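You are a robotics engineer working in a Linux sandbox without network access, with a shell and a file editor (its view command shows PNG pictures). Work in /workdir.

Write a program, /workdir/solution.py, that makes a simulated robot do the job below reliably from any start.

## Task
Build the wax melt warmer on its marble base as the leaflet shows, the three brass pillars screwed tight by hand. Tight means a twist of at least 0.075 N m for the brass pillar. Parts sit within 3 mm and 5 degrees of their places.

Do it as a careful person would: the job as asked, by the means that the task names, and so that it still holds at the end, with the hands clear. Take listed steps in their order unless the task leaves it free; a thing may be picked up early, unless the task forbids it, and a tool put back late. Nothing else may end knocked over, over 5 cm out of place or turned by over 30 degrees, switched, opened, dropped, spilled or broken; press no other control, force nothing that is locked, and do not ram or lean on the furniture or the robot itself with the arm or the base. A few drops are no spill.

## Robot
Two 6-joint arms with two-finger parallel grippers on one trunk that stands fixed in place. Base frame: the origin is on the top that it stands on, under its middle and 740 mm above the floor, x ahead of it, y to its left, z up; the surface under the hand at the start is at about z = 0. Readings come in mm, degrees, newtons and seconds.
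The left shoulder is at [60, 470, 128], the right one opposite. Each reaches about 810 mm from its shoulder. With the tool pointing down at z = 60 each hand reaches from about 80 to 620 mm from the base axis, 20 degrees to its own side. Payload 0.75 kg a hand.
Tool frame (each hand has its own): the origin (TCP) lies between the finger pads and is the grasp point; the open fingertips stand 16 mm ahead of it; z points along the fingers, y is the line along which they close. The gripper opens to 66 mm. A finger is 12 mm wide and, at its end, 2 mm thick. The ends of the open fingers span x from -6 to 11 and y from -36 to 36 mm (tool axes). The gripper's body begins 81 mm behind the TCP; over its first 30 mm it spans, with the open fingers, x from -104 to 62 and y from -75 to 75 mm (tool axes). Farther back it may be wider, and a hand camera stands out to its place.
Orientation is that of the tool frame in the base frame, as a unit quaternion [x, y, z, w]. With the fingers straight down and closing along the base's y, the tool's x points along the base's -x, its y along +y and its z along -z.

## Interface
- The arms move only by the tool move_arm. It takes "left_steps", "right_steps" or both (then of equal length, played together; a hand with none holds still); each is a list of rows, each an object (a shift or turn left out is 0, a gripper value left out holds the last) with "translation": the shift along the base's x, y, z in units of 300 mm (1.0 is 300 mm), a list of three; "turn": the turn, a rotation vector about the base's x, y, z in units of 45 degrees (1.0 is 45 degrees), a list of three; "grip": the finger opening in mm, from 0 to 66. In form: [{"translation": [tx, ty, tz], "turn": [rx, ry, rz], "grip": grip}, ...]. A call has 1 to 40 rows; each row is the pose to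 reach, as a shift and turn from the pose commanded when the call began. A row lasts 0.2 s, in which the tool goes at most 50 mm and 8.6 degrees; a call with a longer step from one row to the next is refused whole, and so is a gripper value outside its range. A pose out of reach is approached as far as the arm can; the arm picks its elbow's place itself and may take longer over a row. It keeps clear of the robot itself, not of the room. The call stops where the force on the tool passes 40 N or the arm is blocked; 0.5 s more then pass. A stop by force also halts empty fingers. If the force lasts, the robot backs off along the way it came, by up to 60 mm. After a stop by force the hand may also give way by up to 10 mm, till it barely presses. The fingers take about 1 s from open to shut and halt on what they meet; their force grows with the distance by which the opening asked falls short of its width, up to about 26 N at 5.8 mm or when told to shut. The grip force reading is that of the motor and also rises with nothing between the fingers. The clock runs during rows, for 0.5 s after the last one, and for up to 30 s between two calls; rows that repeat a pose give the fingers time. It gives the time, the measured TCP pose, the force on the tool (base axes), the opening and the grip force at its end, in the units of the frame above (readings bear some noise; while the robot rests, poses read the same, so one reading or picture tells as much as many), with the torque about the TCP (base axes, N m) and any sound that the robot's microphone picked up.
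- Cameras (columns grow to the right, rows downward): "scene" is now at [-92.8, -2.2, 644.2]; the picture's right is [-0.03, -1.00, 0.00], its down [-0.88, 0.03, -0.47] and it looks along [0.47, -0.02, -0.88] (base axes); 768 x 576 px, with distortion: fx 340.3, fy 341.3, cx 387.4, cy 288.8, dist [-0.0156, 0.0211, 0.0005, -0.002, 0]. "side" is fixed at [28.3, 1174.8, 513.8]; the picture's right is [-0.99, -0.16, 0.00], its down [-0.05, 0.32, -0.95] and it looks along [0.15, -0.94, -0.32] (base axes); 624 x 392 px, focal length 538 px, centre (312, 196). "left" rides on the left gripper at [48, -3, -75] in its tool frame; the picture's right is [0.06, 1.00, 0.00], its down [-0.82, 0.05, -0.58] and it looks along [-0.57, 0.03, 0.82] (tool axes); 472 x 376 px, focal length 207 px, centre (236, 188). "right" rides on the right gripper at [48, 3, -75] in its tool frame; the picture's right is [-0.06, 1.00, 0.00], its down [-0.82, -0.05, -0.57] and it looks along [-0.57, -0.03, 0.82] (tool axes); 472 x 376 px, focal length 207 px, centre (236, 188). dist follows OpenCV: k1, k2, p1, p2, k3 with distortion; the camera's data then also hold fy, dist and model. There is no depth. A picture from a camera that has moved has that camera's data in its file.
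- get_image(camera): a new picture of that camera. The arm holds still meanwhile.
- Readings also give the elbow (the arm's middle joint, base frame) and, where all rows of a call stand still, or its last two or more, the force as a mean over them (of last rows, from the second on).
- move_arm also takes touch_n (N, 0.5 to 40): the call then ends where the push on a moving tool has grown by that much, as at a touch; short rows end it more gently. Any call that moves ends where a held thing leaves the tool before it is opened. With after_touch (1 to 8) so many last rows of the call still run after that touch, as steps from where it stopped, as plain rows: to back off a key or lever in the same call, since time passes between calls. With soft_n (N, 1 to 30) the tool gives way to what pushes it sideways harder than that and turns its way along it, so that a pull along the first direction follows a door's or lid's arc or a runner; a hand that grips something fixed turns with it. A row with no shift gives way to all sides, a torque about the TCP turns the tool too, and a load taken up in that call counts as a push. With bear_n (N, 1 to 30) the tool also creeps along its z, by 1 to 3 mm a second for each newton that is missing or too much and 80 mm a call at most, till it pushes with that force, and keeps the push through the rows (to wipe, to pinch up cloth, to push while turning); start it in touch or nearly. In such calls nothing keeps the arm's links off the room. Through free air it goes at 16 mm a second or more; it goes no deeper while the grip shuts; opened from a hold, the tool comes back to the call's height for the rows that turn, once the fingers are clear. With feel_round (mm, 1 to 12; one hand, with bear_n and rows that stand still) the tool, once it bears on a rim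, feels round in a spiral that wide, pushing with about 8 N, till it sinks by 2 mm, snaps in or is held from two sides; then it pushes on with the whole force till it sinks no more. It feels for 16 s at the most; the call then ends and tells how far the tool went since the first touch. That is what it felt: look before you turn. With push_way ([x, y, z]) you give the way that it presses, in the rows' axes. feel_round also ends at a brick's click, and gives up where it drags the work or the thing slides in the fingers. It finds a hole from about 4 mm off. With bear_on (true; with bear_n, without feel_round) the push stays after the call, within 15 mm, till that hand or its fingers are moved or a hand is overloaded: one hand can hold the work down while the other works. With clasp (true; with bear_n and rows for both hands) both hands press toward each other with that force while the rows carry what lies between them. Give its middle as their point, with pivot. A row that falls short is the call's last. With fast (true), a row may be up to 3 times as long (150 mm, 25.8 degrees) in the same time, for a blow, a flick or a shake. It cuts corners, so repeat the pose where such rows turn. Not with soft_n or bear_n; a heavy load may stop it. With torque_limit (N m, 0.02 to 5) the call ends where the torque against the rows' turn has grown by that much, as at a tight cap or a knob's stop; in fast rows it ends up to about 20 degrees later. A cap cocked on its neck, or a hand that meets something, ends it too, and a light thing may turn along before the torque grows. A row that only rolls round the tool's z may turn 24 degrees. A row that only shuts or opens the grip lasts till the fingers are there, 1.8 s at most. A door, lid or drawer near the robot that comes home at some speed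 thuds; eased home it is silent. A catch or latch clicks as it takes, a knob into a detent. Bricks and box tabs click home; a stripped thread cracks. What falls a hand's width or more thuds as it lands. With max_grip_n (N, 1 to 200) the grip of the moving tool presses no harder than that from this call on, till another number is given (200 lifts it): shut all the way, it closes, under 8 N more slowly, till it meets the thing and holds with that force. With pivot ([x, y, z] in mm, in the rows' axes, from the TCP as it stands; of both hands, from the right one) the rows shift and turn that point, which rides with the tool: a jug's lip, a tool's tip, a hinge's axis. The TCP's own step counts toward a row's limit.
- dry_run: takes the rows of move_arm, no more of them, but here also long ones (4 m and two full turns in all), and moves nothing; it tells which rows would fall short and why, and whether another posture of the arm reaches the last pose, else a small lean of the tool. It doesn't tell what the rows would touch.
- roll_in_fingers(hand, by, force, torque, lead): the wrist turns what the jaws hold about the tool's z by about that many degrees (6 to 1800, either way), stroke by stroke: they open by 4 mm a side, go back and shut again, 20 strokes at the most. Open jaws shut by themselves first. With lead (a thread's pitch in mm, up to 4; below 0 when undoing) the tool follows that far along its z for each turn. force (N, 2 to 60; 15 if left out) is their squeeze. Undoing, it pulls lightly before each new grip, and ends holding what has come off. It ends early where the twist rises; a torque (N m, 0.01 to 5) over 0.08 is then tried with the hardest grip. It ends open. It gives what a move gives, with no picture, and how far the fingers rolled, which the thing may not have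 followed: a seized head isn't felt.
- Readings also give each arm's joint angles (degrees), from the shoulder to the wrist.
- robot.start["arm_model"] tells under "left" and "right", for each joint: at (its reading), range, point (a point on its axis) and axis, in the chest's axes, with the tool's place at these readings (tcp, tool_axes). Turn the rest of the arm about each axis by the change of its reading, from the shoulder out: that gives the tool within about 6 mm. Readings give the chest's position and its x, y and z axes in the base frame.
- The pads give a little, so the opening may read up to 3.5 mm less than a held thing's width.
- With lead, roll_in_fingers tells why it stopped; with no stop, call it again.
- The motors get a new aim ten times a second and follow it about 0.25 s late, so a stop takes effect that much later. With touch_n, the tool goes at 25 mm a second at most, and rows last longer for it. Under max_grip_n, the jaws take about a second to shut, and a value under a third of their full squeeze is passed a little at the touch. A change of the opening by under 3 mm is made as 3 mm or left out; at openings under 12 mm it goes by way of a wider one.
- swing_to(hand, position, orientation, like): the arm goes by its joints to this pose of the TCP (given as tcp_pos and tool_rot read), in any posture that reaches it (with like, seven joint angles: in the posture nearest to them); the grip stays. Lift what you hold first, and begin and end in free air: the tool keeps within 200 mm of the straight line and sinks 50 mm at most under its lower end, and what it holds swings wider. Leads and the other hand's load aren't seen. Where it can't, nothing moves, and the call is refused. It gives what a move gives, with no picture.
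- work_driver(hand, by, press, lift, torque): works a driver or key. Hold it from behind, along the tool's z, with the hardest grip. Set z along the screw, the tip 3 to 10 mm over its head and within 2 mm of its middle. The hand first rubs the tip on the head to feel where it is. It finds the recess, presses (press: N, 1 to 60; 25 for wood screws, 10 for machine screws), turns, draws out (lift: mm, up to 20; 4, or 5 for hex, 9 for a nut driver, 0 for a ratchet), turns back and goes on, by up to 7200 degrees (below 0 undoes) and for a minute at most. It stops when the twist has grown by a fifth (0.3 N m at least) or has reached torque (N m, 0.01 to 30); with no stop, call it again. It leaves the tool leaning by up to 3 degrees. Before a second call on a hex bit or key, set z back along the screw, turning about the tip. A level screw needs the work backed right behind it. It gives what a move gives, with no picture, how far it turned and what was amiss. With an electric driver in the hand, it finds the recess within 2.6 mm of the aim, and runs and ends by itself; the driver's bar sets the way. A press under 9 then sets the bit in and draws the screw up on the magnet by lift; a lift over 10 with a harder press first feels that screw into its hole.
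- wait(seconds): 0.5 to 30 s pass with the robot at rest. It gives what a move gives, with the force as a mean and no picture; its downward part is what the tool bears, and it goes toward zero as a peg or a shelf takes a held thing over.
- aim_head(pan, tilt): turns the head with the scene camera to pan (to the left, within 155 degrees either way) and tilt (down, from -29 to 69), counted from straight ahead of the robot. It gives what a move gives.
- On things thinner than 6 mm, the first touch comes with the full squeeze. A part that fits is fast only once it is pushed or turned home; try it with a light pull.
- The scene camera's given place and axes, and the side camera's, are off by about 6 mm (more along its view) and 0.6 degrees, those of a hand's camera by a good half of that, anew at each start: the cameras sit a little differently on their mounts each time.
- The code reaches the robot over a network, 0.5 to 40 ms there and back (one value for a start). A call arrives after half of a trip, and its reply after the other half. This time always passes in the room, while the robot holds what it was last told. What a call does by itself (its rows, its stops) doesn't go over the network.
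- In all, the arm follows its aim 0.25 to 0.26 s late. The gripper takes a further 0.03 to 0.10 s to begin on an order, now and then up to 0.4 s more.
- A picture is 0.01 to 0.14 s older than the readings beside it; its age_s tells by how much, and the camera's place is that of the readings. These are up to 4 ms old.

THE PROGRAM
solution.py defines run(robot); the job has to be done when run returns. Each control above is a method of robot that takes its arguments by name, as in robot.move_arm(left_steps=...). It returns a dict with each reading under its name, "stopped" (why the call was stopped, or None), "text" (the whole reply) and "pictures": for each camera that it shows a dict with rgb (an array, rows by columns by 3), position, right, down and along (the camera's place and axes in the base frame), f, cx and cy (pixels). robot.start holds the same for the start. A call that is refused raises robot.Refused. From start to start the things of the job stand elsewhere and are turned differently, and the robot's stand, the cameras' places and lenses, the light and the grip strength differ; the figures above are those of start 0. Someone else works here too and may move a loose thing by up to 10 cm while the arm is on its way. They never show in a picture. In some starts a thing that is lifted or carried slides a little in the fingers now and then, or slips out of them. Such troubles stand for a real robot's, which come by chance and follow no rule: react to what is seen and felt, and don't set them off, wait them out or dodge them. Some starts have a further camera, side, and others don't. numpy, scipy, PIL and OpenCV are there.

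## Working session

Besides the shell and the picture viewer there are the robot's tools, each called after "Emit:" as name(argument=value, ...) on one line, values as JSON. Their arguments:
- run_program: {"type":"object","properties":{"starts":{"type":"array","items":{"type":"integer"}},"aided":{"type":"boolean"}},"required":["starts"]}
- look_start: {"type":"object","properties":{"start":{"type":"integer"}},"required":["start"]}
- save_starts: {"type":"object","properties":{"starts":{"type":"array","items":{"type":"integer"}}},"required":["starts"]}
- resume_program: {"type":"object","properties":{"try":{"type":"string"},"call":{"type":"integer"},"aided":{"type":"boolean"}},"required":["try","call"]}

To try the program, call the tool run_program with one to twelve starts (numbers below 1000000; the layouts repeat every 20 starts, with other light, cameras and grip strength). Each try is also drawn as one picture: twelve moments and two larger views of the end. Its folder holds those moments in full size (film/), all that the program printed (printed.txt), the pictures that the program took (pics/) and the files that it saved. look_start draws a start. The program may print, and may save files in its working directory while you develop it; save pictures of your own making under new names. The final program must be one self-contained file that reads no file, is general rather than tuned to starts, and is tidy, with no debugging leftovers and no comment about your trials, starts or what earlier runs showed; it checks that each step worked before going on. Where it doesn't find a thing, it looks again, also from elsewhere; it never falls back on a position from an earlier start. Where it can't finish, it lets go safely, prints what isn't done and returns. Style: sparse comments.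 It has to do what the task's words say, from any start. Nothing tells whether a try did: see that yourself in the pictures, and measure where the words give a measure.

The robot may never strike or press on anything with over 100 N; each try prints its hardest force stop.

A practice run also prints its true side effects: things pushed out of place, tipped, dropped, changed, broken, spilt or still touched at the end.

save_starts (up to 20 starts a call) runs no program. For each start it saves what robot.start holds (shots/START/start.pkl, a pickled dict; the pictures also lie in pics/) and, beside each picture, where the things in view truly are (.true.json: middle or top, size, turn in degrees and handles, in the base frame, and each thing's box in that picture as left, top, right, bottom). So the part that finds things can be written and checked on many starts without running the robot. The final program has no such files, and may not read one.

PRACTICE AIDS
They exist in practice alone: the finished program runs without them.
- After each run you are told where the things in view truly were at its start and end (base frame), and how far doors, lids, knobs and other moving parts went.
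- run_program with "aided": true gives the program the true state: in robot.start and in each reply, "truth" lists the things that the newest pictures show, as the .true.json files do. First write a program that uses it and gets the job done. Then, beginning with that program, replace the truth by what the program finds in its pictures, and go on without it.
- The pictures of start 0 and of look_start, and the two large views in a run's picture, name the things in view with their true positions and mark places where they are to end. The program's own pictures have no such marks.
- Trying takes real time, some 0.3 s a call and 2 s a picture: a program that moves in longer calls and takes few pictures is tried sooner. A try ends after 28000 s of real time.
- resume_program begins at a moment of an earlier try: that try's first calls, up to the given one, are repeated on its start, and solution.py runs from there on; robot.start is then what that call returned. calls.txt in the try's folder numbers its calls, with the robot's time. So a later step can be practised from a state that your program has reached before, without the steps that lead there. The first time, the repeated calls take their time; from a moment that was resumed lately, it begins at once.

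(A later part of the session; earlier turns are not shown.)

View /workdir/v/a.png

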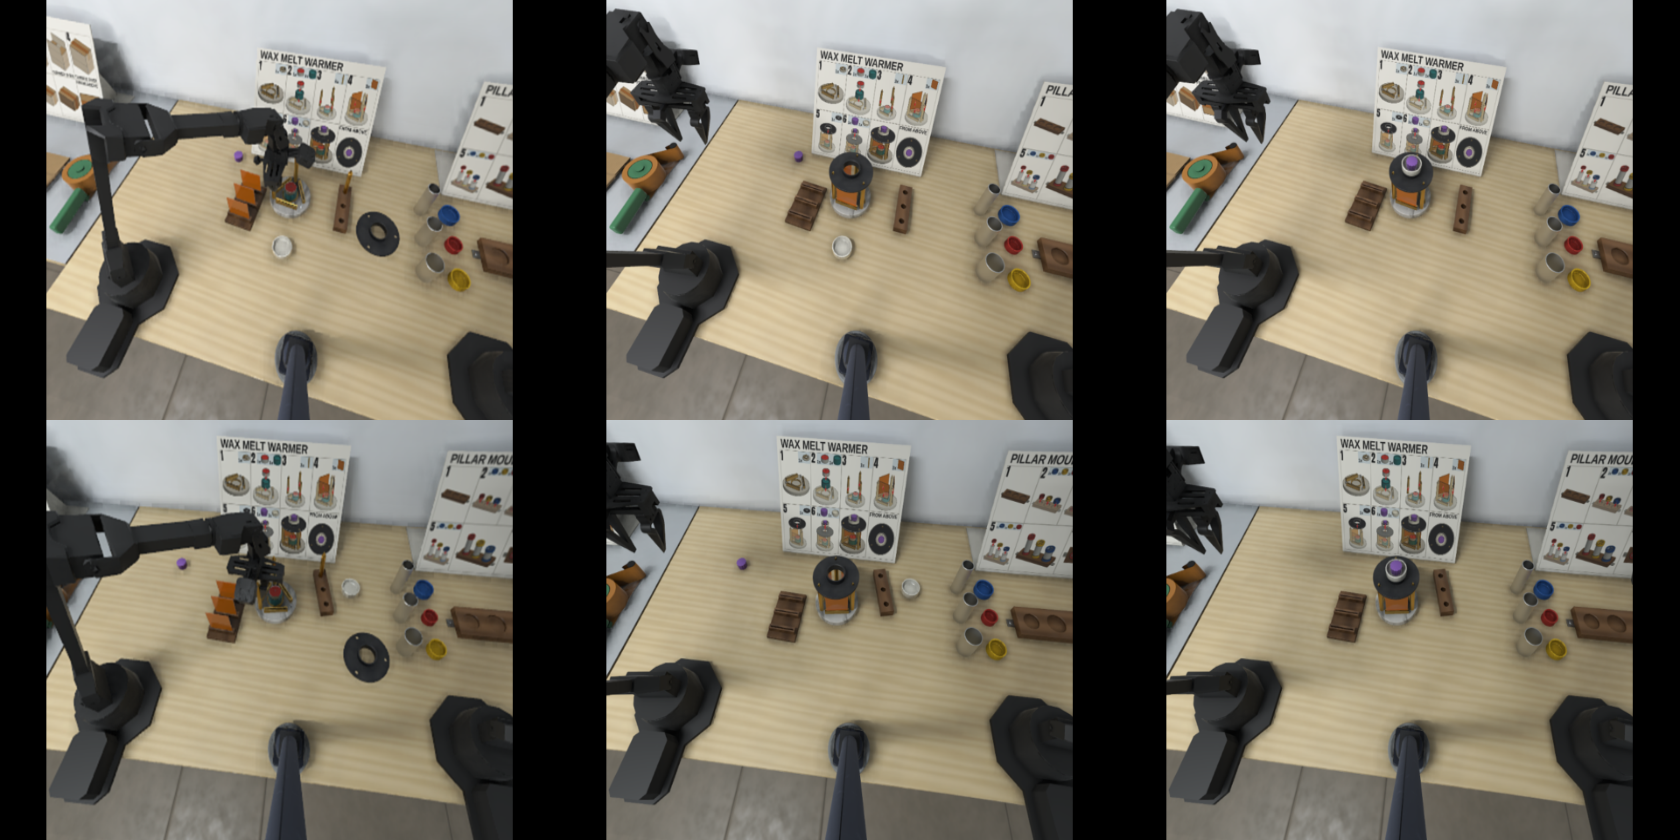

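Emit:
run_program(starts=[103,104,105,106,107,108,109,110,111,112,113,114])

```text
start 103: the program ran to its end; ended at 807 s after 402 calls; force stops 0; side effects: none; picture: runs/053_start103/film.png
truly, at the start (base frame, mm): marble warmer base middle [367.0, 40.0, 15.0], turned 10.0 degrees; teal tealight holder middle [390.0, 436.0, 13.0], turned 77.0 degrees; red night light middle [199.0, 130.0, 11.0], turned -129.0 degrees; amber pane middle [281.0, 202.0, 48.0], turned -89.0 degrees; amber pane middle [331.0, 203.0, 48.0], turned -89.0 degrees; amber pane middle [381.0, 204.0, 48.0], turned -89.0 degrees; black top plate middle [156.0, -229.0, 9.0], turned -171.0 degrees; white melt dish middle [345.0, -251.0, 11.0], turned -130.0 degrees; purple wax melt middle [339.0, 291.0, 10.0], turned 91.0 degrees; brass pillar middle [275.0, -125.0, 59.0], turned -91.0 degrees; brass pillar middle [325.0, -126.0, 59.0], turned -91.0 degrees; brass pillar middle [375.0, -127.0, 59.0], turned -91.0 degrees; pillar block middle [325.0, -126.0, 11.0], turned -91.0 degrees; pane stand middle [331.0, 203.0, 12.0], turned -89.0 degrees; medium mould tube middle [323.0, -380.0, 40.0], turned -90.0 degrees; warmer leaflet middle [600.0, 34.0, 133.0], turned -89.0 degrees
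truly, at the end (base frame, mm): marble warmer base middle [364.0, 48.0, 15.0], turned 10.0 degrees; teal tealight holder middle [364.0, 48.0, 31.0], turned 26.0 degrees; red night light middle [363.0, 48.0, 48.0], turned -93.0 degrees; amber pane middle [371.0, 10.0, 56.0], turned 10.0 degrees; amber pane middle [325.0, 62.0, 56.0], turned -110.0 degrees; amber pane middle [394.0, 73.0, 56.0], turned -50.0 degrees; black top plate middle [364.0, 49.0, 122.0], turned 130.0 degrees; white melt dish middle [364.0, 49.0, 135.0], turned -135.0 degrees; purple wax melt middle [365.0, 48.0, 145.0], turned 102.0 degrees; brass pillar middle [354.0, 103.0, 71.0], turned -81.0 degrees; brass pillar middle [416.0, 29.0, 71.0], turned -156.0 degrees; brass pillar middle [321.0, 12.0, 71.0], turned -79.0 degrees; medium mould tube middle [323.0, -380.0, 40.0], turned -90.0 degrees; red mould foot middle [323.0, -470.0, 10.0], turned -90.0 degrees; wide mould tube middle [228.0, -380.0, 31.0], turned -90.0 degrees; yellow mould foot middle [228.0, -470.0, 10.0], turned -90.0 degrees

start 104: the program ran to its end; ended at 799 s after 409 calls; force stops 0; side effects: none; picture: runs/053_start104/film.png
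truly, at the start (base frame, mm): marble warmer base middle [403.0, 93.0, 15.0], turned -92.0 degrees; teal tealight holder middle [440.0, 366.0, 13.0], turned 49.0 degrees; red night light middle [133.0, 355.0, 11.0], turned -93.0 degrees; amber pane middle [296.0, 247.0, 48.0], turned -95.0 degrees; amber pane middle [346.0, 242.0, 48.0], turned -95.0 degrees; amber pane middle [395.0, 238.0, 48.0], turned -95.0 degrees; black top plate middle [359.0, -193.0, 9.0], turned -178.0 degrees; white melt dish middle [238.0, 92.0, 11.0], turned 15.0 degrees; purple wax melt middle [513.0, 330.0, 10.0], turned -10.0 degrees; brass pillar middle [358.0, -75.0, 59.0], turned -91.0 degrees; brass pillar middle [408.0, -76.0, 59.0], turned -91.0 degrees; brass pillar middle [458.0, -77.0, 59.0], turned -91.0 degrees; pillar block middle [408.0, -76.0, 11.0], turned -91.0 degrees; pane stand middle [346.0, 242.0, 12.0], turned -95.0 degrees; medium mould tube middle [373.0, -330.0, 40.0], turned -90.0 degrees; wide mould tube middle [278.0, -330.0, 31.0], turned -90.0 degrees
truly, at the end (base frame, mm): marble warmer base middle [401.0, 112.0, 15.0], turned -93.0 degrees; teal tealight holder middle [401.0, 111.0, 31.0], turned 15.0 degrees; red night light middle [402.0, 111.0, 48.0], turned -171.0 degrees; amber pane middle [418.0, 76.0, 56.0], turned 27.0 degrees; amber pane middle [362.0, 113.0, 56.0], turned -93.0 degrees; amber pane middle [423.0, 144.0, 56.0], turned -33.0 degrees; black top plate middle [401.0, 112.0, 122.0], turned -93.0 degrees; white melt dish middle [402.0, 112.0, 135.0], turned 12.0 degrees; purple wax melt middle [402.0, 112.0, 145.0], turned -43.0 degrees; brass pillar middle [457.0, 108.0, 71.0], turned -73.0 degrees; brass pillar middle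 [375.0, 161.0, 71.0], turned -73.0 degrees; brass pillar middle [370.0, 65.0, 71.0], turned -88.0 degrees; yellow mould foot middle [278.0, -420.0, 10.0], turned -90.0 degrees; wide mould tube middle [278.0, -330.0, 31.0], turned -90.0 degrees; red mould foot middle [373.0, -420.0, 10.0], turned -90.0 degrees; medium mould tube middle [373.0, -330.0, 40.0], turned -90.0 degrees

start 105: the program ran to its end; ended at 817 s after 414 calls; force stops 1, the hardest at 40 N; side effects: none; picture: runs/053_start105/film.png
truly, at the start (base frame, mm): marble warmer base middle [280.0, 33.0, 15.0], turned -88.0 degrees; teal tealight holder middle [244.0, 417.0, 13.0], turned 80.0 degrees; red night light middle [506.0, 315.0, 11.0], turned -78.0 degrees; amber pane middle [230.0, 172.0, 48.0], turned -79.0 degrees; amber pane middle [279.0, 181.0, 48.0], turned -79.0 degrees; amber pane middle [328.0, 191.0, 48.0], turned -79.0 degrees; black top plate middle [306.0, -227.0, 9.0], turned 107.0 degrees; white melt dish middle [444.0, -222.0, 11.0], turned 105.0 degrees; purple wax melt middle [415.0, 212.0, 10.0], turned -27.0 degrees; brass pillar middle [341.0, -93.0, 59.0], turned -88.0 degrees; brass pillar middle [391.0, -92.0, 59.0], turned -88.0 degrees; brass pillar middle [441.0, -90.0, 59.0], turned -88.0 degrees; pillar block middle [391.0, -92.0, 11.0], turned -88.0 degrees; pane stand middle [279.0, 181.0, 12.0], turned -79.0 degrees; medium mould tube middle [323.0, -380.0, 40.0], turned -90.0 degrees; slim mould tube middle [418.0, -380.0, 50.0], turned -90.0 degrees
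truly, at the end (base frame, mm): marble warmer base middle [275.0, 26.0, 15.0], turned -98.0 degrees; teal tealight holder middle [275.0, 26.0, 31.0], turned 28.0 degrees; red night light middle [274.0, 25.0, 48.0], turned -131.0 degrees; amber pane middle [290.0, -11.0, 56.0], turned 22.0 degrees; amber pane middle [235.0, 31.0, 56.0], turned -98.0 degrees; amber pane middle [299.0, 57.0, 56.0], turned -38.0 degrees; black top plate middle [274.0, 26.0, 122.0], turned 142.0 degrees; white melt dish middle [274.0, 25.0, 135.0], turned 142.0 degrees; purple wax melt middle [274.0, 25.0, 145.0], turned -66.0 degrees; brass pillar middle [254.0, 78.0, 71.0], turned -68.0 degrees; brass pillar middle [330.0, 18.0, 71.0], turned -99.0 degrees; brass pillar middle [240.0, -18.0, 71.0], turned -67.0 degrees; medium mould tube middle [323.0, -380.0, 40.0], turned -90.0 degrees; red mould foot middle [323.0, -470.0, 10.0], turned -90.0 degrees; wide mould tube middle [228.0, -380.0, 31.0], turned -90.0 degrees; yellow mould foot middle [228.0, -470.0, 10.0], turned -90.0 degrees

start 106: the program ran to its end; ended at 858 s after 448 calls; force stops 0; side effects: none; picture: runs/053_start106/film.png
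truly, at the start (base frame, mm): marble warmer base middle [344.0, 127.0, 15.0], turned -80.0 degrees; teal tealight holder middle [191.0, 368.0, 13.0], turned -70.0 degrees; red night light middle [214.0, 455.0, 11.0], turned 174.0 degrees; amber pane middle [327.0, 331.0, 48.0], turned -102.0 degrees; amber pane middle [376.0, 321.0, 48.0], turned -102.0 degrees; amber pane middle [425.0, 311.0, 48.0], turned -102.0 degrees; black top plate middle [241.0, -146.0, 9.0], turned -94.0 degrees; white melt dish middle [560.0, -156.0, 11.0], turned -121.0 degrees; purple wax melt middle [391.0, 465.0, 10.0], turned 39.0 degrees; brass pillar middle [254.0, -14.0, 59.0], turned -88.0 degrees; brass pillar middle [304.0, -12.0, 59.0], turned -88.0 degrees; brass pillar middle [354.0, -11.0, 59.0], turned -88.0 degrees; pane stand middle [376.0, 321.0, 12.0], turned -102.0 degrees; pillar block middle [304.0, -12.0, 11.0], turned -88.0 degrees; medium mould tube middle [373.0, -280.0, 40.0], turned -90.0 degrees; wide mould tube middle [278.0, -280.0, 31.0], turned -90.0 degrees
truly, at the end (base frame, mm): marble warmer base middle [341.0, 140.0, 15.0], turned -82.0 degrees; teal tealight holder middle [341.0, 140.0, 31.0], turned -78.0 degrees; red night light middle [341.0, 140.0, 48.0], turned 122.0 degrees; amber pane middle [365.0, 109.0, 56.0], turned 38.0 degrees; amber pane middle [302.0, 134.0, 56.0], turned -82.0 degrees; amber pane middle [356.0, 176.0, 56.0], turned -22.0 degrees; black top plate middle [341.0, 140.0, 122.0], turned -82.0 degrees; white melt dish middle [342.0, 139.0, 135.0], turned -47.0 degrees; purple wax melt middle [342.0, 139.0, 145.0], turned -1.0 degrees; brass pillar middle [396.0, 148.0, 71.0], turned -127.0 degrees; brass pillar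 middle [320.0, 88.0, 71.0], turned -127.0 degrees; brass pillar middle [306.0, 184.0, 71.0], turned -82.0 degrees; yellow mould foot middle [278.0, -370.0, 10.0], turned -90.0 degrees; red mould foot middle [373.0, -370.0, 10.0], turned -90.0 degrees; wide mould tube middle [278.0, -280.0, 31.0], turned -90.0 degrees; medium mould tube middle [373.0, -280.0, 40.0], turned -90.0 degrees

start 107: the program ran to its end; ended at 813 s after 405 calls; force stops 0; side effects: none; picture: runs/053_start107/film.png
truly, at the start (base frame, mm): marble warmer base middle [367.0, 24.0, 15.0], turned -173.0 degrees; teal tealight holder middle [269.0, 346.0, 13.0], turned -144.0 degrees; red night light middle [575.0, 354.0, 11.0], turned -142.0 degrees; amber pane middle [268.0, 230.0, 48.0], turned -98.0 degrees; amber pane middle [318.0, 224.0, 48.0], turned -98.0 degrees; amber pane middle [367.0, 217.0, 48.0], turned -98.0 degrees; black top plate middle [139.0, -5.0, 9.0], turned -4.0 degrees; white melt dish middle [236.0, -172.0, 11.0], turned 155.0 degrees; purple wax melt middle [446.0, 243.0, 10.0], turned -121.0 degrees; brass pillar middle [387.0, -116.0, 59.0], turned -108.0 degrees; brass pillar middle [435.0, -132.0, 59.0], turned -108.0 degrees; brass pillar middle [482.0, -148.0, 59.0], turned -108.0 degrees; pane stand middle [318.0, 224.0, 12.0], turned -98.0 degrees; pillar block middle [435.0, -132.0, 11.0], turned -108.0 degrees; medium mould tube middle [373.0, -380.0, 40.0], turned -90.0 degrees; warmer leaflet middle [637.0, 78.0, 133.0], turned -88.0 degrees
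truly, at the end (base frame, mm): marble warmer base middle [365.0, 25.0, 15.0], turned -177.0 degrees; teal tealight holder middle [365.0, 25.0, 31.0], turned -156.0 degrees; red night light middle [365.0, 24.0, 48.0], turned -108.0 degrees; amber pane middle [401.0, 7.0, 56.0], turned -117.0 degrees; amber pane middle [363.0, 63.0, 56.0], turned 3.0 degrees; amber pane middle [333.0, 3.0, 56.0], turned -57.0 degrees; black top plate middle [366.0, 25.0, 122.0], turned 63.0 degrees; white melt dish middle [366.0, 25.0, 135.0], turned 159.0 degrees; purple wax melt middle [367.0, 25.0, 145.0], turned -148.0 degrees; brass pillar middle [412.0, 56.0, 71.0], turned -99.0 degrees; brass pillar middle [315.0, 50.0, 71.0], turned -103.0 degrees; brass pillar middle [368.0, -31.0, 71.0], turned -81.0 degrees; yellow mould foot middle [278.0, -470.0, 10.0], turned -90.0 degrees; wide mould tube middle [278.0, -380.0, 31.0], turned -90.0 degrees; medium mould tube middle [373.0, -380.0, 40.0], turned -90.0 degrees; red mould foot middle [373.0, -470.0, 10.0], turned -90.0 degrees

start 108: the program ran to its end; ended at 824 s after 411 calls; force stops 0; side effects: none; picture: runs/053_start108/film.png
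truly, at the start (base frame, mm): marble warmer base middle [297.0, 82.0, 15.0], turned -100.0 degrees; teal tealight holder middle [277.0, 348.0, 13.0], turned -77.0 degrees; red night light middle [421.0, 7.0, 11.0], turned 119.0 degrees; amber pane middle [207.0, 248.0, 48.0], turned -93.0 degrees; amber pane middle [257.0, 246.0, 48.0], turned -93.0 degrees; amber pane middle [307.0, 244.0, 48.0], turned -93.0 degrees; black top plate middle [349.0, -219.0, 9.0], turned -92.0 degrees; white melt dish middle [484.0, -217.0, 11.0], turned -123.0 degrees; purple wax melt middle [396.0, 256.0, 10.0], turned 9.0 degrees; brass pillar middle [235.0, -56.0, 59.0], turned -93.0 degrees; brass pillar middle [285.0, -58.0, 59.0], turned -93.0 degrees; brass pillar middle [335.0, -61.0, 59.0], turned -93.0 degrees; pillar block middle [285.0, -58.0, 11.0], turned -93.0 degrees; pane stand middle [257.0, 246.0, 12.0], turned -93.0 degrees; warmer leaflet middle [574.0, 57.0, 133.0], turned -90.0 degrees; medium mould tube middle [323.0, -330.0, 40.0], turned -90.0 degrees
truly, at the end (base frame, mm): marble warmer base middle [297.0, 95.0, 15.0], turned -98.0 degrees; red night light middle [296.0, 95.0, 48.0], turned 110.0 degrees; amber pane middle [311.0, 58.0, 56.0], turned 22.0 degrees; amber pane middle [258.0, 100.0, 56.0], turned -98.0 degrees; amber pane middle [321.0, 125.0, 56.0], turned -38.0 degrees; black top plate middle [297.0, 95.0, 122.0], turned 22.0 degrees; white melt dish middle [296.0, 94.0, 135.0], turned -86.0 degrees; purple wax melt middle [296.0, 95.0, 145.0], turned -14.0 degrees; brass pillar middle [276.0, 147.0, 71.0], turned -99.0 degrees; brass pillar middle [352.0, 86.0, 71.0], turned -83.0 degrees; brass pillar middle [262.0, 51.0,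 71.0], turned -83.0 degrees; red mould foot middle [323.0, -420.0, 10.0], turned -90.0 degrees; yellow mould foot middle [228.0, -420.0, 10.0], turned -90.0 degrees; medium mould tube middle [323.0, -330.0, 40.0], turned -90.0 degrees; wide mould tube middle [228.0, -330.0, 31.0], turned -90.0 degrees; blue mould foot middle [418.0, -420.0, 10.0], turned -90.0 degrees

start 109: the program ran to its end; ended at 811 s after 412 calls; force stops 0; side effects: none; picture: runs/053_start109/film.png
truly, at the start (base frame, mm): marble warmer base middle [364.0, 34.0, 15.0], turned -71.0 degrees; teal tealight holder middle [193.0, 91.0, 13.0], turned 98.0 degrees; red night light middle [185.0, 251.0, 11.0], turned 49.0 degrees; amber pane middle [291.0, 201.0, 48.0], turned -86.0 degrees; amber pane middle [340.0, 205.0, 48.0], turned -86.0 degrees; amber pane middle [390.0, 208.0, 48.0], turned -86.0 degrees; black top plate middle [145.0, -211.0, 9.0], turned 82.0 degrees; white melt dish middle [528.0, -279.0, 11.0], turned 140.0 degrees; purple wax melt middle [483.0, 301.0, 10.0], turned -152.0 degrees; brass pillar middle [293.0, -98.0, 59.0], turned -95.0 degrees; brass pillar middle [342.0, -102.0, 59.0], turned -95.0 degrees; brass pillar middle [392.0, -106.0, 59.0], turned -95.0 degrees; pillar block middle [342.0, -102.0, 11.0], turned -95.0 degrees; pane stand middle [340.0, 205.0, 12.0], turned -86.0 degrees; medium mould tube middle [373.0, -380.0, 40.0], turned -90.0 degrees; wide mould tube middle [278.0, -380.0, 31.0], turned -90.0 degrees
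truly, at the end (base frame, mm): marble warmer base middle [364.0, 40.0, 15.0], turned -72.0 degrees; teal tealight holder middle [364.0, 39.0, 31.0], turned 116.0 degrees; red night light middle [364.0, 39.0, 48.0], turned 52.0 degrees; amber pane middle [393.0, 13.0, 56.0], turned -132.0 degrees; amber pane middle [373.0, 79.0, 56.0], turned -12.0 degrees; amber pane middle [327.0, 27.0, 56.0], turned -72.0 degrees; black top plate middle [365.0, 40.0, 122.0], turned 48.0 degrees; white melt dish middle [364.0, 40.0, 135.0], turned -141.0 degrees; purple wax melt middle [363.0, 41.0, 145.0], turned 165.0 degrees; brass pillar middle [418.0, 57.0, 71.0], turned -87.0 degrees; brass pillar middle [323.0, 77.0, 71.0], turned -68.0 degrees; brass pillar middle [353.0, -15.0, 71.0], turned -88.0 degrees; wide mould tube middle [278.0, -380.0, 31.0], turned -90.0 degrees; yellow mould foot middle [278.0, -470.0, 10.0], turned -90.0 degrees; medium mould tube middle [373.0, -380.0, 40.0], turned -90.0 degrees; red mould foot middle [373.0, -470.0, 10.0], turned -90.0 degrees

start 110: the program ran to its end; ended at 766 s after 385 calls; force stops 0; side effects: none; picture: runs/053_start110/film.png
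truly, at the start (base frame, mm): marble warmer base middle [302.0, 63.0, 15.0], turned -87.0 degrees; teal tealight holder middle [237.0, 382.0, 13.0], turned 20.0 degrees; red night light middle [419.0, 144.0, 11.0], turned 150.0 degrees; amber pane middle [237.0, 220.0, 48.0], turned -56.0 degrees; amber pane middle [279.0, 248.0, 48.0], turned -56.0 degrees; amber pane middle [320.0, 277.0, 48.0], turned -56.0 degrees; black top plate middle [310.0, -186.0, 9.0], turned 99.0 degrees; white melt dish middle [473.0, -164.0, 11.0], turned 6.0 degrees; purple wax melt middle [413.0, 214.0, 10.0], turned -85.0 degrees; brass pillar middle [276.0, -65.0, 59.0], turned -89.0 degrees; brass pillar middle [326.0, -64.0, 59.0], turned -89.0 degrees; brass pillar middle [376.0, -63.0, 59.0], turned -89.0 degrees; pillar block middle [326.0, -64.0, 11.0], turned -89.0 degrees; pane stand middle [279.0, 248.0, 12.0], turned -56.0 degrees; medium mould tube middle [323.0, -330.0, 40.0], turned -90.0 degrees; slim mould tube middle [418.0, -330.0, 50.0], turned -90.0 degrees
truly, at the end (base frame, mm): marble warmer base middle [301.0, 71.0, 15.0], turned -88.0 degrees; teal tealight holder middle [301.0, 70.0, 31.0], turned -9.0 degrees; red night light middle [301.0, 70.0, 48.0], turned 137.0 degrees; amber pane middle [322.0, 38.0, 56.0], turned -148.0 degrees; amber pane middle [319.0, 105.0, 56.0], turned -27.0 degrees; amber pane middle [260.0, 69.0, 56.0], turned -88.0 degrees; black top plate middle [301.0, 71.0, 122.0], turned 153.0 degrees; white melt dish middle [301.0, 71.0, 135.0], turned 39.0 degrees; purple wax melt middle [302.0, 70.0, 145.0], turned -113.0 degrees; brass pillar middle [357.0, 73.0, 71.0], turned -103.0 degrees; brass pillar middle [271.0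, 118.0, 71.0], turned -88.0 degrees; brass pillar middle [275.0, 21.0, 71.0], turned -71.0 degrees; red mould foot middle [323.0, -420.0, 10.0], turned -90.0 degrees; yellow mould foot middle [228.0, -420.0, 10.0], turned -90.0 degrees; medium mould tube middle [323.0, -330.0, 40.0], turned -90.0 degrees; wide mould tube middle [228.0, -330.0, 31.0], turned -90.0 degrees

start 111: the program ran to its end; ended at 1199 s after 543 calls; force stops 0; side effects: none; picture: runs/053_start111/film.png
truly, at the start (base frame, mm): marble warmer base middle [405.0, 27.0, 15.0], turned -79.0 degrees; teal tealight holder middle [582.0, 390.0, 13.0], turned -112.0 degrees; red night light middle [119.0, 302.0, 11.0], turned -25.0 degrees; amber pane middle [259.0, 212.0, 48.0], turned -98.0 degrees; amber pane middle [309.0, 206.0, 48.0], turned -98.0 degrees; amber pane middle [358.0, 199.0, 48.0], turned -98.0 degrees; black top plate middle [206.0, -134.0, 9.0], turned -112.0 degrees; white melt dish middle [446.0, -256.0, 11.0], turned 169.0 degrees; purple wax melt middle [486.0, 247.0, 10.0], turned 17.0 degrees; brass pillar middle [366.0, -141.0, 59.0], turned -90.0 degrees; brass pillar middle [416.0, -141.0, 59.0], turned -90.0 degrees; brass pillar middle [466.0, -141.0, 59.0], turned -90.0 degrees; pane stand middle [309.0, 206.0, 12.0], turned -98.0 degrees; pillar block middle [416.0, -141.0, 11.0], turned -90.0 degrees; medium mould tube middle [373.0, -380.0, 40.0], turned -90.0 degrees; wide mould tube middle [278.0, -380.0, 31.0], turned -90.0 degrees
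truly, at the end (base frame, mm): marble warmer base middle [401.0, 22.0, 15.0], turned -88.0 degrees; teal tealight holder middle [400.0, 22.0, 31.0], turned -157.0 degrees; red night light middle [400.0, 22.0, 48.0], turned -9.0 degrees; amber pane middle [422.0, -10.0, 56.0], turned -148.0 degrees; amber pane middle [420.0, 58.0, 56.0], turned -28.0 degrees; amber pane middle [361.0, 21.0, 56.0], turned -88.0 degrees; black top plate middle [401.0, 22.0, 122.0], turned -88.0 degrees; white melt dish middle [401.0, 22.0, 135.0], turned -162.0 degrees; purple wax melt middle [401.0, 23.0, 145.0], turned -11.0 degrees; brass pillar middle [457.0, 24.0, 71.0], turned -88.0 degrees; brass pillar middle [371.0, 70.0, 71.0], turned -88.0 degrees; brass pillar middle [374.0, -27.0, 71.0], turned -87.0 degrees; wide mould tube middle [278.0, -380.0, 31.0], turned -90.0 degrees; yellow mould foot middle [278.0, -470.0, 10.0], turned -90.0 degrees; medium mould tube middle [373.0, -380.0, 40.0], turned -90.0 degrees; red mould foot middle [373.0, -470.0, 10.0], turned -90.0 degrees

start 112: the program ran to its end; ended at 893 s after 441 calls; force stops 0; side effects: none; picture: runs/053_start112/film.png
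truly, at the start (base frame, mm): marble warmer base middle [379.0, 67.0, 15.0], turned -83.0 degrees; teal tealight holder middle [147.0, 64.0, 13.0], turned 41.0 degrees; red night light middle [416.0, 330.0, 11.0], turned -72.0 degrees; amber pane middle [268.0, 230.0, 48.0], turned -94.0 degrees; amber pane middle [318.0, 227.0, 48.0], turned -94.0 degrees; amber pane middle [368.0, 224.0, 48.0], turned -94.0 degrees; black top plate middle [242.0, -212.0, 9.0], turned 176.0 degrees; white melt dish middle [445.0, -171.0, 11.0], turned 11.0 degrees; purple wax melt middle [484.0, 430.0, 10.0], turned 105.0 degrees; brass pillar middle [377.0, -89.0, 59.0], turned -79.0 degrees; brass pillar middle [426.0, -79.0, 59.0], turned -79.0 degrees; brass pillar middle [475.0, -69.0, 59.0], turned -79.0 degrees; pane stand middle [318.0, 227.0, 12.0], turned -94.0 degrees; pillar block middle [426.0, -79.0, 11.0], turned -79.0 degrees; warmer leaflet middle [648.0, 85.0, 133.0], turned -91.0 degrees; wide mould tube middle [278.0, -330.0, 31.0], turned -90.0 degrees
truly, at the end (base frame, mm): marble warmer base middle [377.0, 73.0, 15.0], turned -82.0 degrees; teal tealight holder middle [377.0, 73.0, 31.0], turned 149.0 degrees; amber pane middle [401.0, 42.0, 56.0], turned 38.0 degrees; amber pane middle [338.0, 67.0, 56.0], turned -82.0 degrees; amber pane middle [391.0, 109.0, 56.0], turned -22.0 degrees; black top plate middle [376.0, 72.0, 122.0], turned -82.0 degrees; white melt dish middle [376.0, 71.0, 135.0], turned 35.0 degrees; purple wax melt middle [376.0, 72.0, 145.0], turned 52.0 degrees; brass pillar middle [432.0, 81.0, 71.0], turned -68.0 degrees; brass pillar middle [342.0, 117.0, 71.0], turned -66.0 degrees; brass pillar middle [356.0, 21.0,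 71.0], turned -67.0 degrees; yellow mould foot middle [278.0, -420.0, 10.0], turned -90.0 degrees; red mould foot middle [373.0, -420.0, 10.0], turned -90.0 degrees; wide mould tube middle [278.0, -330.0, 31.0], turned -90.0 degrees; medium mould tube middle [373.0, -330.0, 40.0], turned -90.0 degrees; blue mould foot middle [468.0, -420.0, 10.0], turned -90.0 degrees

start 113: the program ran to its end; ended at 764 s after 402 calls; force stops 0; side effects: none; picture: runs/053_start113/film.png
truly, at the start (base frame, mm): marble warmer base middle [318.0, -36.0, 15.0], turned 175.0 degrees; teal tealight holder middle [410.0, 225.0, 13.0], turned 19.0 degrees; red night light middle [198.0, 166.0, 11.0], turned -6.0 degrees; amber pane middle [274.0, 114.0, 48.0], turned -92.0 degrees; amber pane middle [324.0, 112.0, 48.0], turned -92.0 degrees; amber pane middle [374.0, 110.0, 48.0], turned -92.0 degrees; black top plate middle [140.0, -228.0, 9.0], turned -141.0 degrees; white melt dish middle [397.0, -288.0, 11.0], turned 26.0 degrees; purple wax melt middle [436.0, 290.0, 10.0], turned 106.0 degrees; brass pillar middle [327.0, -194.0, 59.0], turned -79.0 degrees; brass pillar middle [376.0, -185.0, 59.0], turned -79.0 degrees; brass pillar middle [425.0, -175.0, 59.0], turned -79.0 degrees; pillar block middle [376.0, -185.0, 11.0], turned -79.0 degrees; pane stand middle [324.0, 112.0, 12.0], turned -92.0 degrees; slim mould tube middle [418.0, -430.0, 50.0], turned -90.0 degrees; medium mould tube middle [323.0, -430.0, 40.0], turned -90.0 degrees
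truly, at the end (base frame, mm): marble warmer base middle [317.0, -42.0, 15.0], turned 172.0 degrees; teal tealight holder middle [318.0, -42.0, 31.0], turned -5.0 degrees; red night light middle [318.0, -43.0, 48.0], turned -14.0 degrees; amber pane middle [348.0, -66.0, 56.0], turned -128.0 degrees; amber pane middle [283.0, -56.0, 56.0], turned -68.0 degrees; amber pane middle [323.0, -4.0, 56.0], turned -8.0 degrees; black top plate middle [317.0, -42.0, 122.0], turned 172.0 degrees; white melt dish middle [318.0, -43.0, 135.0], turned 49.0 degrees; purple wax melt middle [317.0, -43.0, 145.0], turned 69.0 degrees; brass pillar middle [369.0, -21.0, 71.0], turned -68.0 degrees; brass pillar middle [309.0, -98.0, 71.0], turned -67.0 degrees; brass pillar middle [273.0, -8.0, 71.0], turned -52.0 degrees; medium mould tube middle [323.0, -430.0, 40.0], turned -90.0 degrees; wide mould tube middle [228.0, -430.0, 31.0], turned -90.0 degrees; slim mould tube middle [418.0, -430.0, 50.0], turned -90.0 degrees; red mould foot middle [323.0, -520.0, 10.0], turned -90.0 degrees

start 114: the program ran to its end; ended at 848 s after 425 calls; force stops 0; side effects: none; picture: runs/053_start114/film.png
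truly, at the start (base frame, mm): marble warmer base middle [318.0, -20.0, 15.0], turned -90.0 degrees; teal tealight holder middle [187.0, 15.0, 13.0], turned 93.0 degrees; red night light middle [119.0, 196.0, 11.0], turned -10.0 degrees; amber pane middle [284.0, 151.0, 48.0], turned -108.0 degrees; amber pane middle [331.0, 136.0, 48.0], turned -108.0 degrees; amber pane middle [379.0, 120.0, 48.0], turned -108.0 degrees; black top plate middle [274.0, -282.0, 9.0], turned -172.0 degrees; white melt dish middle [437.0, -1.0, 11.0], turned 6.0 degrees; purple wax melt middle [319.0, 360.0, 10.0], turned 11.0 degrees; brass pillar middle [171.0, -161.0, 59.0], turned -86.0 degrees; brass pillar middle [221.0, -157.0, 59.0], turned -86.0 degrees; brass pillar middle [271.0, -154.0, 59.0], turned -86.0 degrees; pane stand middle [331.0, 136.0, 12.0], turned -108.0 degrees; warmer leaflet middle [595.0, -8.0, 133.0], turned -89.0 degrees; pillar block middle [221.0, -157.0, 11.0], turned -86.0 degrees; medium mould tube middle [323.0, -430.0, 40.0], turned -90.0 degrees
truly, at the end (base frame, mm): marble warmer base middle [308.0, -31.0, 15.0], turned -92.0 degrees; teal tealight holder middle [309.0, -31.0, 31.0], turned 77.0 degrees; red night light middle [308.0, -31.0, 48.0], turned 63.0 degrees; amber pane middle [327.0, -65.0, 56.0], turned -152.0 degrees; amber pane middle [269.0, -30.0, 56.0], turned -92.0 degrees; amber pane middle [329.0, 2.0, 56.0], turned -32.0 degrees; black top plate middle [309.0, -31.0, 122.0], turned 148.0 degrees; white melt dish middle [309.0, -30.0, 135.0], turned 31.0 degrees; purple wax melt middle [308.0, -30.0, 145.0], turned -20.0 degrees; brass pillar middle [279.0, -79.0, 71.0], turned -106.0 degrees; brass pillar middle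 [364.0, -33.0, 71.0], turned -62.0 degrees; brass pillar middle [282.0, 18.0, 71.0], turned -47.0 degrees; medium mould tube middle [323.0, -430.0, 40.0], turned -90.0 degrees; wide mould tube middle [228.0, -430.0, 31.0], turned -90.0 degrees; slim mould tube middle [418.0, -430.0, 50.0], turned -90.0 degrees; red mould foot middle [323.0, -520.0, 10.0], turned -90.0 degrees
```

```bash
cd /workdir && wc -c runs/053_start*/printed.txt | tail -1; head -3 runs/053_start105/calls.txt | cut -c1-200; for d in runs/053_start*; do echo "== $d"; grep -i "stop\|left the\|thud\|refus" $d/calls.txt | grep -vi "torque grew" | cut -c1-220; done
```

```text
0 total
1 0.9 s swing_to
2 5.1 s move_arm
3 5.8 s swing_to
== runs/053_start103
== runs/053_start104
== runs/053_start105
== runs/053_start106
== runs/053_start107
== runs/053_start108
== runs/053_start109
== runs/053_start110
== runs/053_start111
== runs/053_start112
== runs/053_start113
== runs/053_start114
```

```bash
cd /workdir && ls runs/053_start105/pics | head -4; for d in runs/053_start*; do echo "$d scene pics: $(ls $d/pics | grep 'scene.png' | cut -d_ -f1 | tr '\n' ' ') | swings: $(grep swing_to $d/calls.txt | awk '{printf "%s(%ds) ",$1,$2}')"; done
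```

```text
000_left.json
000_left.png
000_right.json
000_right.png
runs/053_start103 scene pics: 000 006 040 041 066 378 403 427  | swings: 1(0s) 3(5s) 131(275s) 206(401s) 275(516s) 
runs/053_start104 scene pics: 000 006 041 042 067 386 411 429  | swings: 1(1s) 3(5s) 144(299s) 212(409s) 288(534s) 
runs/053_start105 scene pics: 000 006 040 041 066 387 409 432  | swings: 1(0s) 3(5s) 145(304s) 220(430s) 289(538s) 377(747s) 
runs/053_start106 scene pics: 000 006 041 042 066 377 402 406 473  | swings: 1(0s) 3(4s) 140(288s) 211(394s) 277(497s) 
runs/053_start107 scene pics: 000 006 040 041 065 389 411 432  | swings: 1(1s) 3(4s) 144(305s) 216(425s) 288(539s) 
runs/053_start108 scene pics: 000 006 041 042 069 376 404 425  | swings: 1(1s) 3(5s) 138(293s) 210(409s) 276(522s) 
runs/053_start109 scene pics: 000 006 040 041 062 378 406 429  | swings: 1(0s) 3(5s) 133(278s) 207(403s) 279(519s) 
runs/053_start110 scene pics: 000 006 041 042 066 365 388 410  | swings: 1(1s) 3(5s) 134(283s) 198(387s) 266(493s) 
runs/053_start111 scene pics: 000 006 040 041 067 470 487 507 543 573  | swings: 1(0s) 3(5s) 181(445s) 261(576s) 341(705s) 438(952s) 
runs/053_start112 scene pics: 000 006 040 041 058 087 417 443 464  | swings: 1(0s) 3(5s) 42(123s) 159(345s) 235(473s) 314(603s) 
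runs/053_start113 scene pics: 000 006 040 041 069 375 399 424  | swings: 1(1s) 3(6s) 141(290s) 206(386s) 273(484s) 
runs/053_start114 scene pics: 000 006 040 041 065 393 420 424 448  | swings: 1(1s) 3(5s) 141(293s) 206(390s) 271(486s) 
```

View /workdir/runs/053_start105/film.png

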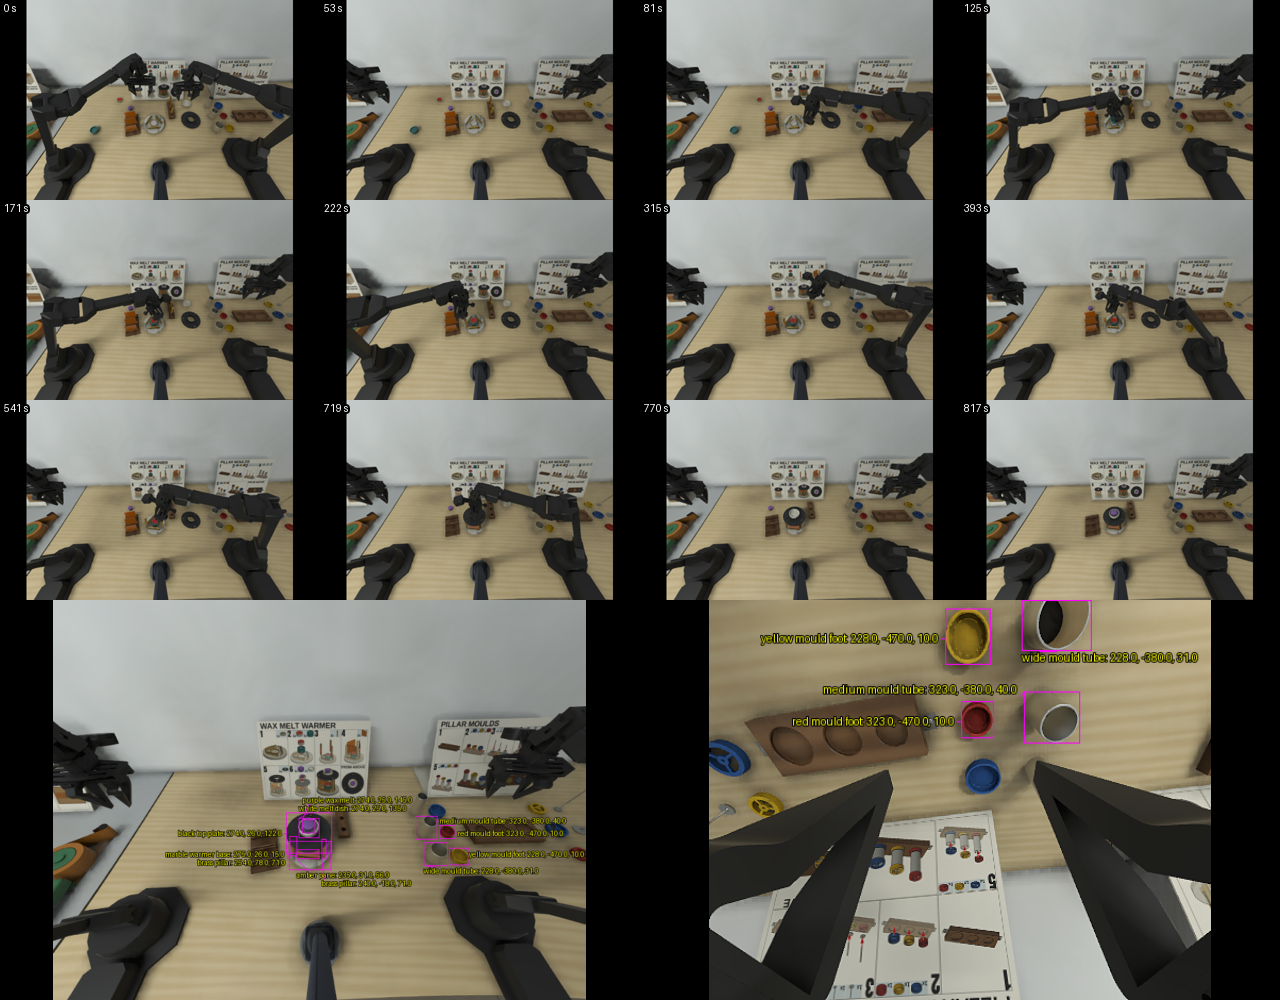

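```bash
cd /workdir && cp solution.py final_solution.bak && md5sum solution.py runs/053_start105/solution.py && sed -n 369,378p runs/053_start105/calls.txt | tr '\n' ';'; echo; sed -n 430,439p runs/053_start111/calls.txt| tr '\n' ';'; echo; sed -n 35,43p runs/053_start112/calls.txt| tr '\n' ';'
cat > solution.py <<'E'
def run(robot):
    s = robot.start
    print(s["stopped"], "|", s["text"].split("\n")[0][:200])
    for side in ("left", "right"):
        print(side, s[side + "_tcp_pos"], s[side + "_opening"], s[side + "_ft_force"])
    print([line for line in s["text"].split("\n") if "sound" in line or "heard" in line or "thud" in line])
E
```

```text
6177096b92a67fe7dd6e34d8ad1d2ebc  solution.py
6177096b92a67fe7dd6e34d8ad1d2ebc  runs/053_start105/solution.py
369 736.0 s move_arm;370 737.3 s move_arm;371 738.6 s move_arm;372 741.2 s move_arm;373 742.6 s move_arm;374 743.4 s move_arm;375 744.6 s move_arm;376 746.7 s move_arm;377 747.5 s swing_to;378 753.6 s move_arm;
430 937.1 s move_arm;431 939.2 s move_arm;432 940.7 s move_arm;433 941.4 s move_arm;434 943.5 s move_arm;435 948.6 s move_arm;436 949.5 s move_arm;437 951.6 s move_arm;438 952.4 s swing_to;439 956.9 s move_arm;
35 112.2 s get_image;36 115.3 s move_arm;37 116.9 s move_arm;38 117.6 s move_arm;39 120.0 s move_arm;40 120.9 s move_arm;41 123.0 s move_arm;42 123.8 s swing_to;43 131.5 s move_arm;
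```

Emit:
resume_program(try="053_start112", call=39)

```text
start 112: the program ran to its end; ended at 120 s after 0 calls; force stops 0; side effects: none; picture: runs/054_start112/film.png
truly, at the start (base frame, mm): marble warmer base middle [379.0, 67.0, 15.0], turned -83.0 degrees; teal tealight holder middle [147.0, 64.0, 13.0], turned 41.0 degrees; red night light middle [416.0, 330.0, 11.0], turned -72.0 degrees; amber pane middle [268.0, 230.0, 48.0], turned -94.0 degrees; amber pane middle [318.0, 227.0, 48.0], turned -94.0 degrees; amber pane middle [368.0, 224.0, 48.0], turned -94.0 degrees; black top plate middle [242.0, -212.0, 9.0], turned 176.0 degrees; white melt dish middle [445.0, -171.0, 11.0], turned 11.0 degrees; purple wax melt middle [484.0, 430.0, 10.0], turned 105.0 degrees; brass pillar middle [377.0, -89.0, 59.0], turned -79.0 degrees; brass pillar middle [426.0, -79.0, 59.0], turned -79.0 degrees; brass pillar middle [475.0, -69.0, 59.0], turned -79.0 degrees; pane stand middle [318.0, 227.0, 12.0], turned -94.0 degrees; pillar block middle [426.0, -79.0, 11.0], turned -79.0 degrees; warmer leaflet middle [648.0, 85.0, 133.0], turned -91.0 degrees; wide mould tube middle [278.0, -330.0, 31.0], turned -90.0 degrees
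truly, at the end (base frame, mm): marble warmer base middle [379.0, 67.0, 15.0], turned -83.0 degrees; teal tealight holder middle [148.0, 62.0, 13.0], turned 36.0 degrees; red night light middle [416.0, 330.0, 11.0], turned -72.0 degrees; amber pane middle [268.0, 230.0, 48.0], turned -94.0 degrees; amber pane middle [318.0, 227.0, 48.0], turned -94.0 degrees; amber pane middle [368.0, 224.0, 48.0], turned -94.0 degrees; black top plate middle [242.0, -212.0, 9.0], turned 176.0 degrees; white melt dish middle [445.0, -171.0, 11.0], turned 11.0 degrees; purple wax melt middle [484.0, 430.0, 10.0], turned 105.0 degrees; brass pillar middle [377.0, -89.0, 59.0], turned -79.0 degrees; brass pillar middle [426.0, -79.0, 59.0], turned -79.0 degrees; brass pillar middle [475.0, -69.0, 59.0], turned -79.0 degrees; pane stand middle [318.0, 227.0, 12.0], turned -94.0 degrees; yellow mould foot middle [278.0, -420.0, 10.0], turned -90.0 degrees; red mould foot middle [373.0, -420.0, 10.0], turned -90.0 degrees; wide mould tube middle [278.0, -330.0, 31.0], turned -90.0 degrees
stopped in row 8 (left hand): the held thing left the tool; the commanded pose is now the measured one | time: 120.0
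left [149.0, 64.7, 52.0] 0.0 [-0.5, 0.7, -0.6]
right [298.6, -492.6, 260.0] 66.1 [0.0, 0.6, -0.8]
[]
```

Emit:
resume_program(try="053_start111", call=435)

```text
start 111: the program ran to its end; ended at 949 s after 0 calls; force stops 0; side effects: none; picture: runs/055_start111/film.png
truly, at the start (base frame, mm): marble warmer base middle [405.0, 27.0, 15.0], turned -79.0 degrees; teal tealight holder middle [582.0, 390.0, 13.0], turned -112.0 degrees; red night light middle [119.0, 302.0, 11.0], turned -25.0 degrees; amber pane middle [259.0, 212.0, 48.0], turned -98.0 degrees; amber pane middle [309.0, 206.0, 48.0], turned -98.0 degrees; amber pane middle [358.0, 199.0, 48.0], turned -98.0 degrees; black top plate middle [206.0, -134.0, 9.0], turned -112.0 degrees; white melt dish middle [446.0, -256.0, 11.0], turned 169.0 degrees; purple wax melt middle [486.0, 247.0, 10.0], turned 17.0 degrees; brass pillar middle [366.0, -141.0, 59.0], turned -90.0 degrees; brass pillar middle [416.0, -141.0, 59.0], turned -90.0 degrees; brass pillar middle [466.0, -141.0, 59.0], turned -90.0 degrees; pane stand middle [309.0, 206.0, 12.0], turned -98.0 degrees; pillar block middle [416.0, -141.0, 11.0], turned -90.0 degrees; medium mould tube middle [373.0, -380.0, 40.0], turned -90.0 degrees; wide mould tube middle [278.0, -380.0, 31.0], turned -90.0 degrees
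truly, at the end (base frame, mm): marble warmer base middle [401.0, 22.0, 15.0], turned -88.0 degrees; teal tealight holder middle [400.0, 22.0, 31.0], turned -157.0 degrees; red night light middle [400.0, 22.0, 48.0], turned -9.0 degrees; amber pane middle [422.0, -11.0, 56.0], turned -148.0 degrees; amber pane middle [420.0, 58.0, 56.0], turned -28.0 degrees; amber pane middle [361.0, 21.0, 56.0], turned -88.0 degrees; black top plate middle [279.0, -38.0, 18.0], turned -98.0 degrees; white melt dish middle [446.0, -256.0, 11.0], turned 169.0 degrees; purple wax melt middle [486.0, 247.0, 10.0], turned 17.0 degrees; brass pillar middle [457.0, 24.0, 71.0], turned -88.0 degrees; brass pillar middle [371.0, 70.0, 71.0], turned -88.0 degrees; brass pillar middle [374.0, -27.0, 71.0], turned -87.0 degrees; pillar block middle [415.0, -141.0, 11.0], turned -89.0 degrees; pane stand middle [309.0, 206.0, 12.0], turned -98.0 degrees; warmer leaflet middle [642.0, 24.0, 133.0], turned -91.0 degrees; green tape gun middle [262.0, 757.0, 29.0], turned 6.0 degrees
stopped in row 19 (right hand): the held thing left the tool; the commanded pose is now the measured one | time: 948.6
left [281.1, 489.0, 263.5] 66.0 [-0.1, -0.2, 0.1]
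right [345.6, -14.8, 181.7] 0.0 [-0.2, -0.4, 0.7]
[]
```

Emit:
resume_program(try="053_start105", call=374)

```text
start 105: the program ran to its end; ended at 743 s after 0 calls; force stops 0; side effects: melt dish is still touched; picture: runs/056_start105/film.png
truly, at the start (base frame, mm): marble warmer base middle [280.0, 33.0, 15.0], turned -88.0 degrees; teal tealight holder middle [244.0, 417.0, 13.0], turned 80.0 degrees; red night light middle [506.0, 315.0, 11.0], turned -78.0 degrees; amber pane middle [230.0, 172.0, 48.0], turned -79.0 degrees; amber pane middle [279.0, 181.0, 48.0], turned -79.0 degrees; amber pane middle [328.0, 191.0, 48.0], turned -79.0 degrees; black top plate middle [306.0, -227.0, 9.0], turned 107.0 degrees; white melt dish middle [444.0, -222.0, 11.0], turned 105.0 degrees; purple wax melt middle [415.0, 212.0, 10.0], turned -27.0 degrees; brass pillar middle [341.0, -93.0, 59.0], turned -88.0 degrees; brass pillar middle [391.0, -92.0, 59.0], turned -88.0 degrees; brass pillar middle [441.0, -90.0, 59.0], turned -88.0 degrees; pillar block middle [391.0, -92.0, 11.0], turned -88.0 degrees; pane stand middle [279.0, 181.0, 12.0], turned -79.0 degrees; medium mould tube middle [323.0, -380.0, 40.0], turned -90.0 degrees; slim mould tube middle [418.0, -380.0, 50.0], turned -90.0 degrees
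truly, at the end (base frame, mm): marble warmer base middle [275.0, 26.0, 15.0], turned -98.0 degrees; teal tealight holder middle [275.0, 26.0, 31.0], turned 28.0 degrees; red night light middle [274.0, 25.0, 48.0], turned -131.0 degrees; amber pane middle [290.0, -11.0, 56.0], turned 22.0 degrees; amber pane middle [235.0, 31.0, 56.0], turned -98.0 degrees; amber pane middle [299.0, 57.0, 56.0], turned -38.0 degrees; black top plate middle [274.0, 26.0, 122.0], turned 142.0 degrees; white melt dish middle [444.0, -222.0, 11.0], turned 105.0 degrees; purple wax melt middle [415.0, 212.0, 10.0], turned -27.0 degrees; brass pillar middle [254.0, 78.0, 71.0], turned -68.0 degrees; brass pillar middle [330.0, 18.0, 71.0], turned -99.0 degrees; brass pillar middle [240.0, -18.0, 71.0], turned -67.0 degrees; pillar block middle [390.0, -93.0, 11.0], turned -88.0 degrees; slim mould tube middle [418.0, -380.0, 50.0], turned -90.0 degrees; medium mould tube middle [323.0, -380.0, 40.0], turned -90.0 degrees; blue mould foot middle [418.0, -470.0, 10.0], turned -90.0 degrees
None | time: 743.4
left [282.1, 486.4, 261.5] 65.9 [-0.1, 0.2, 0.1]
right [445.1, -224.4, 27.2] 58.5 [1.4, 0.9, 8.0]
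[]
```

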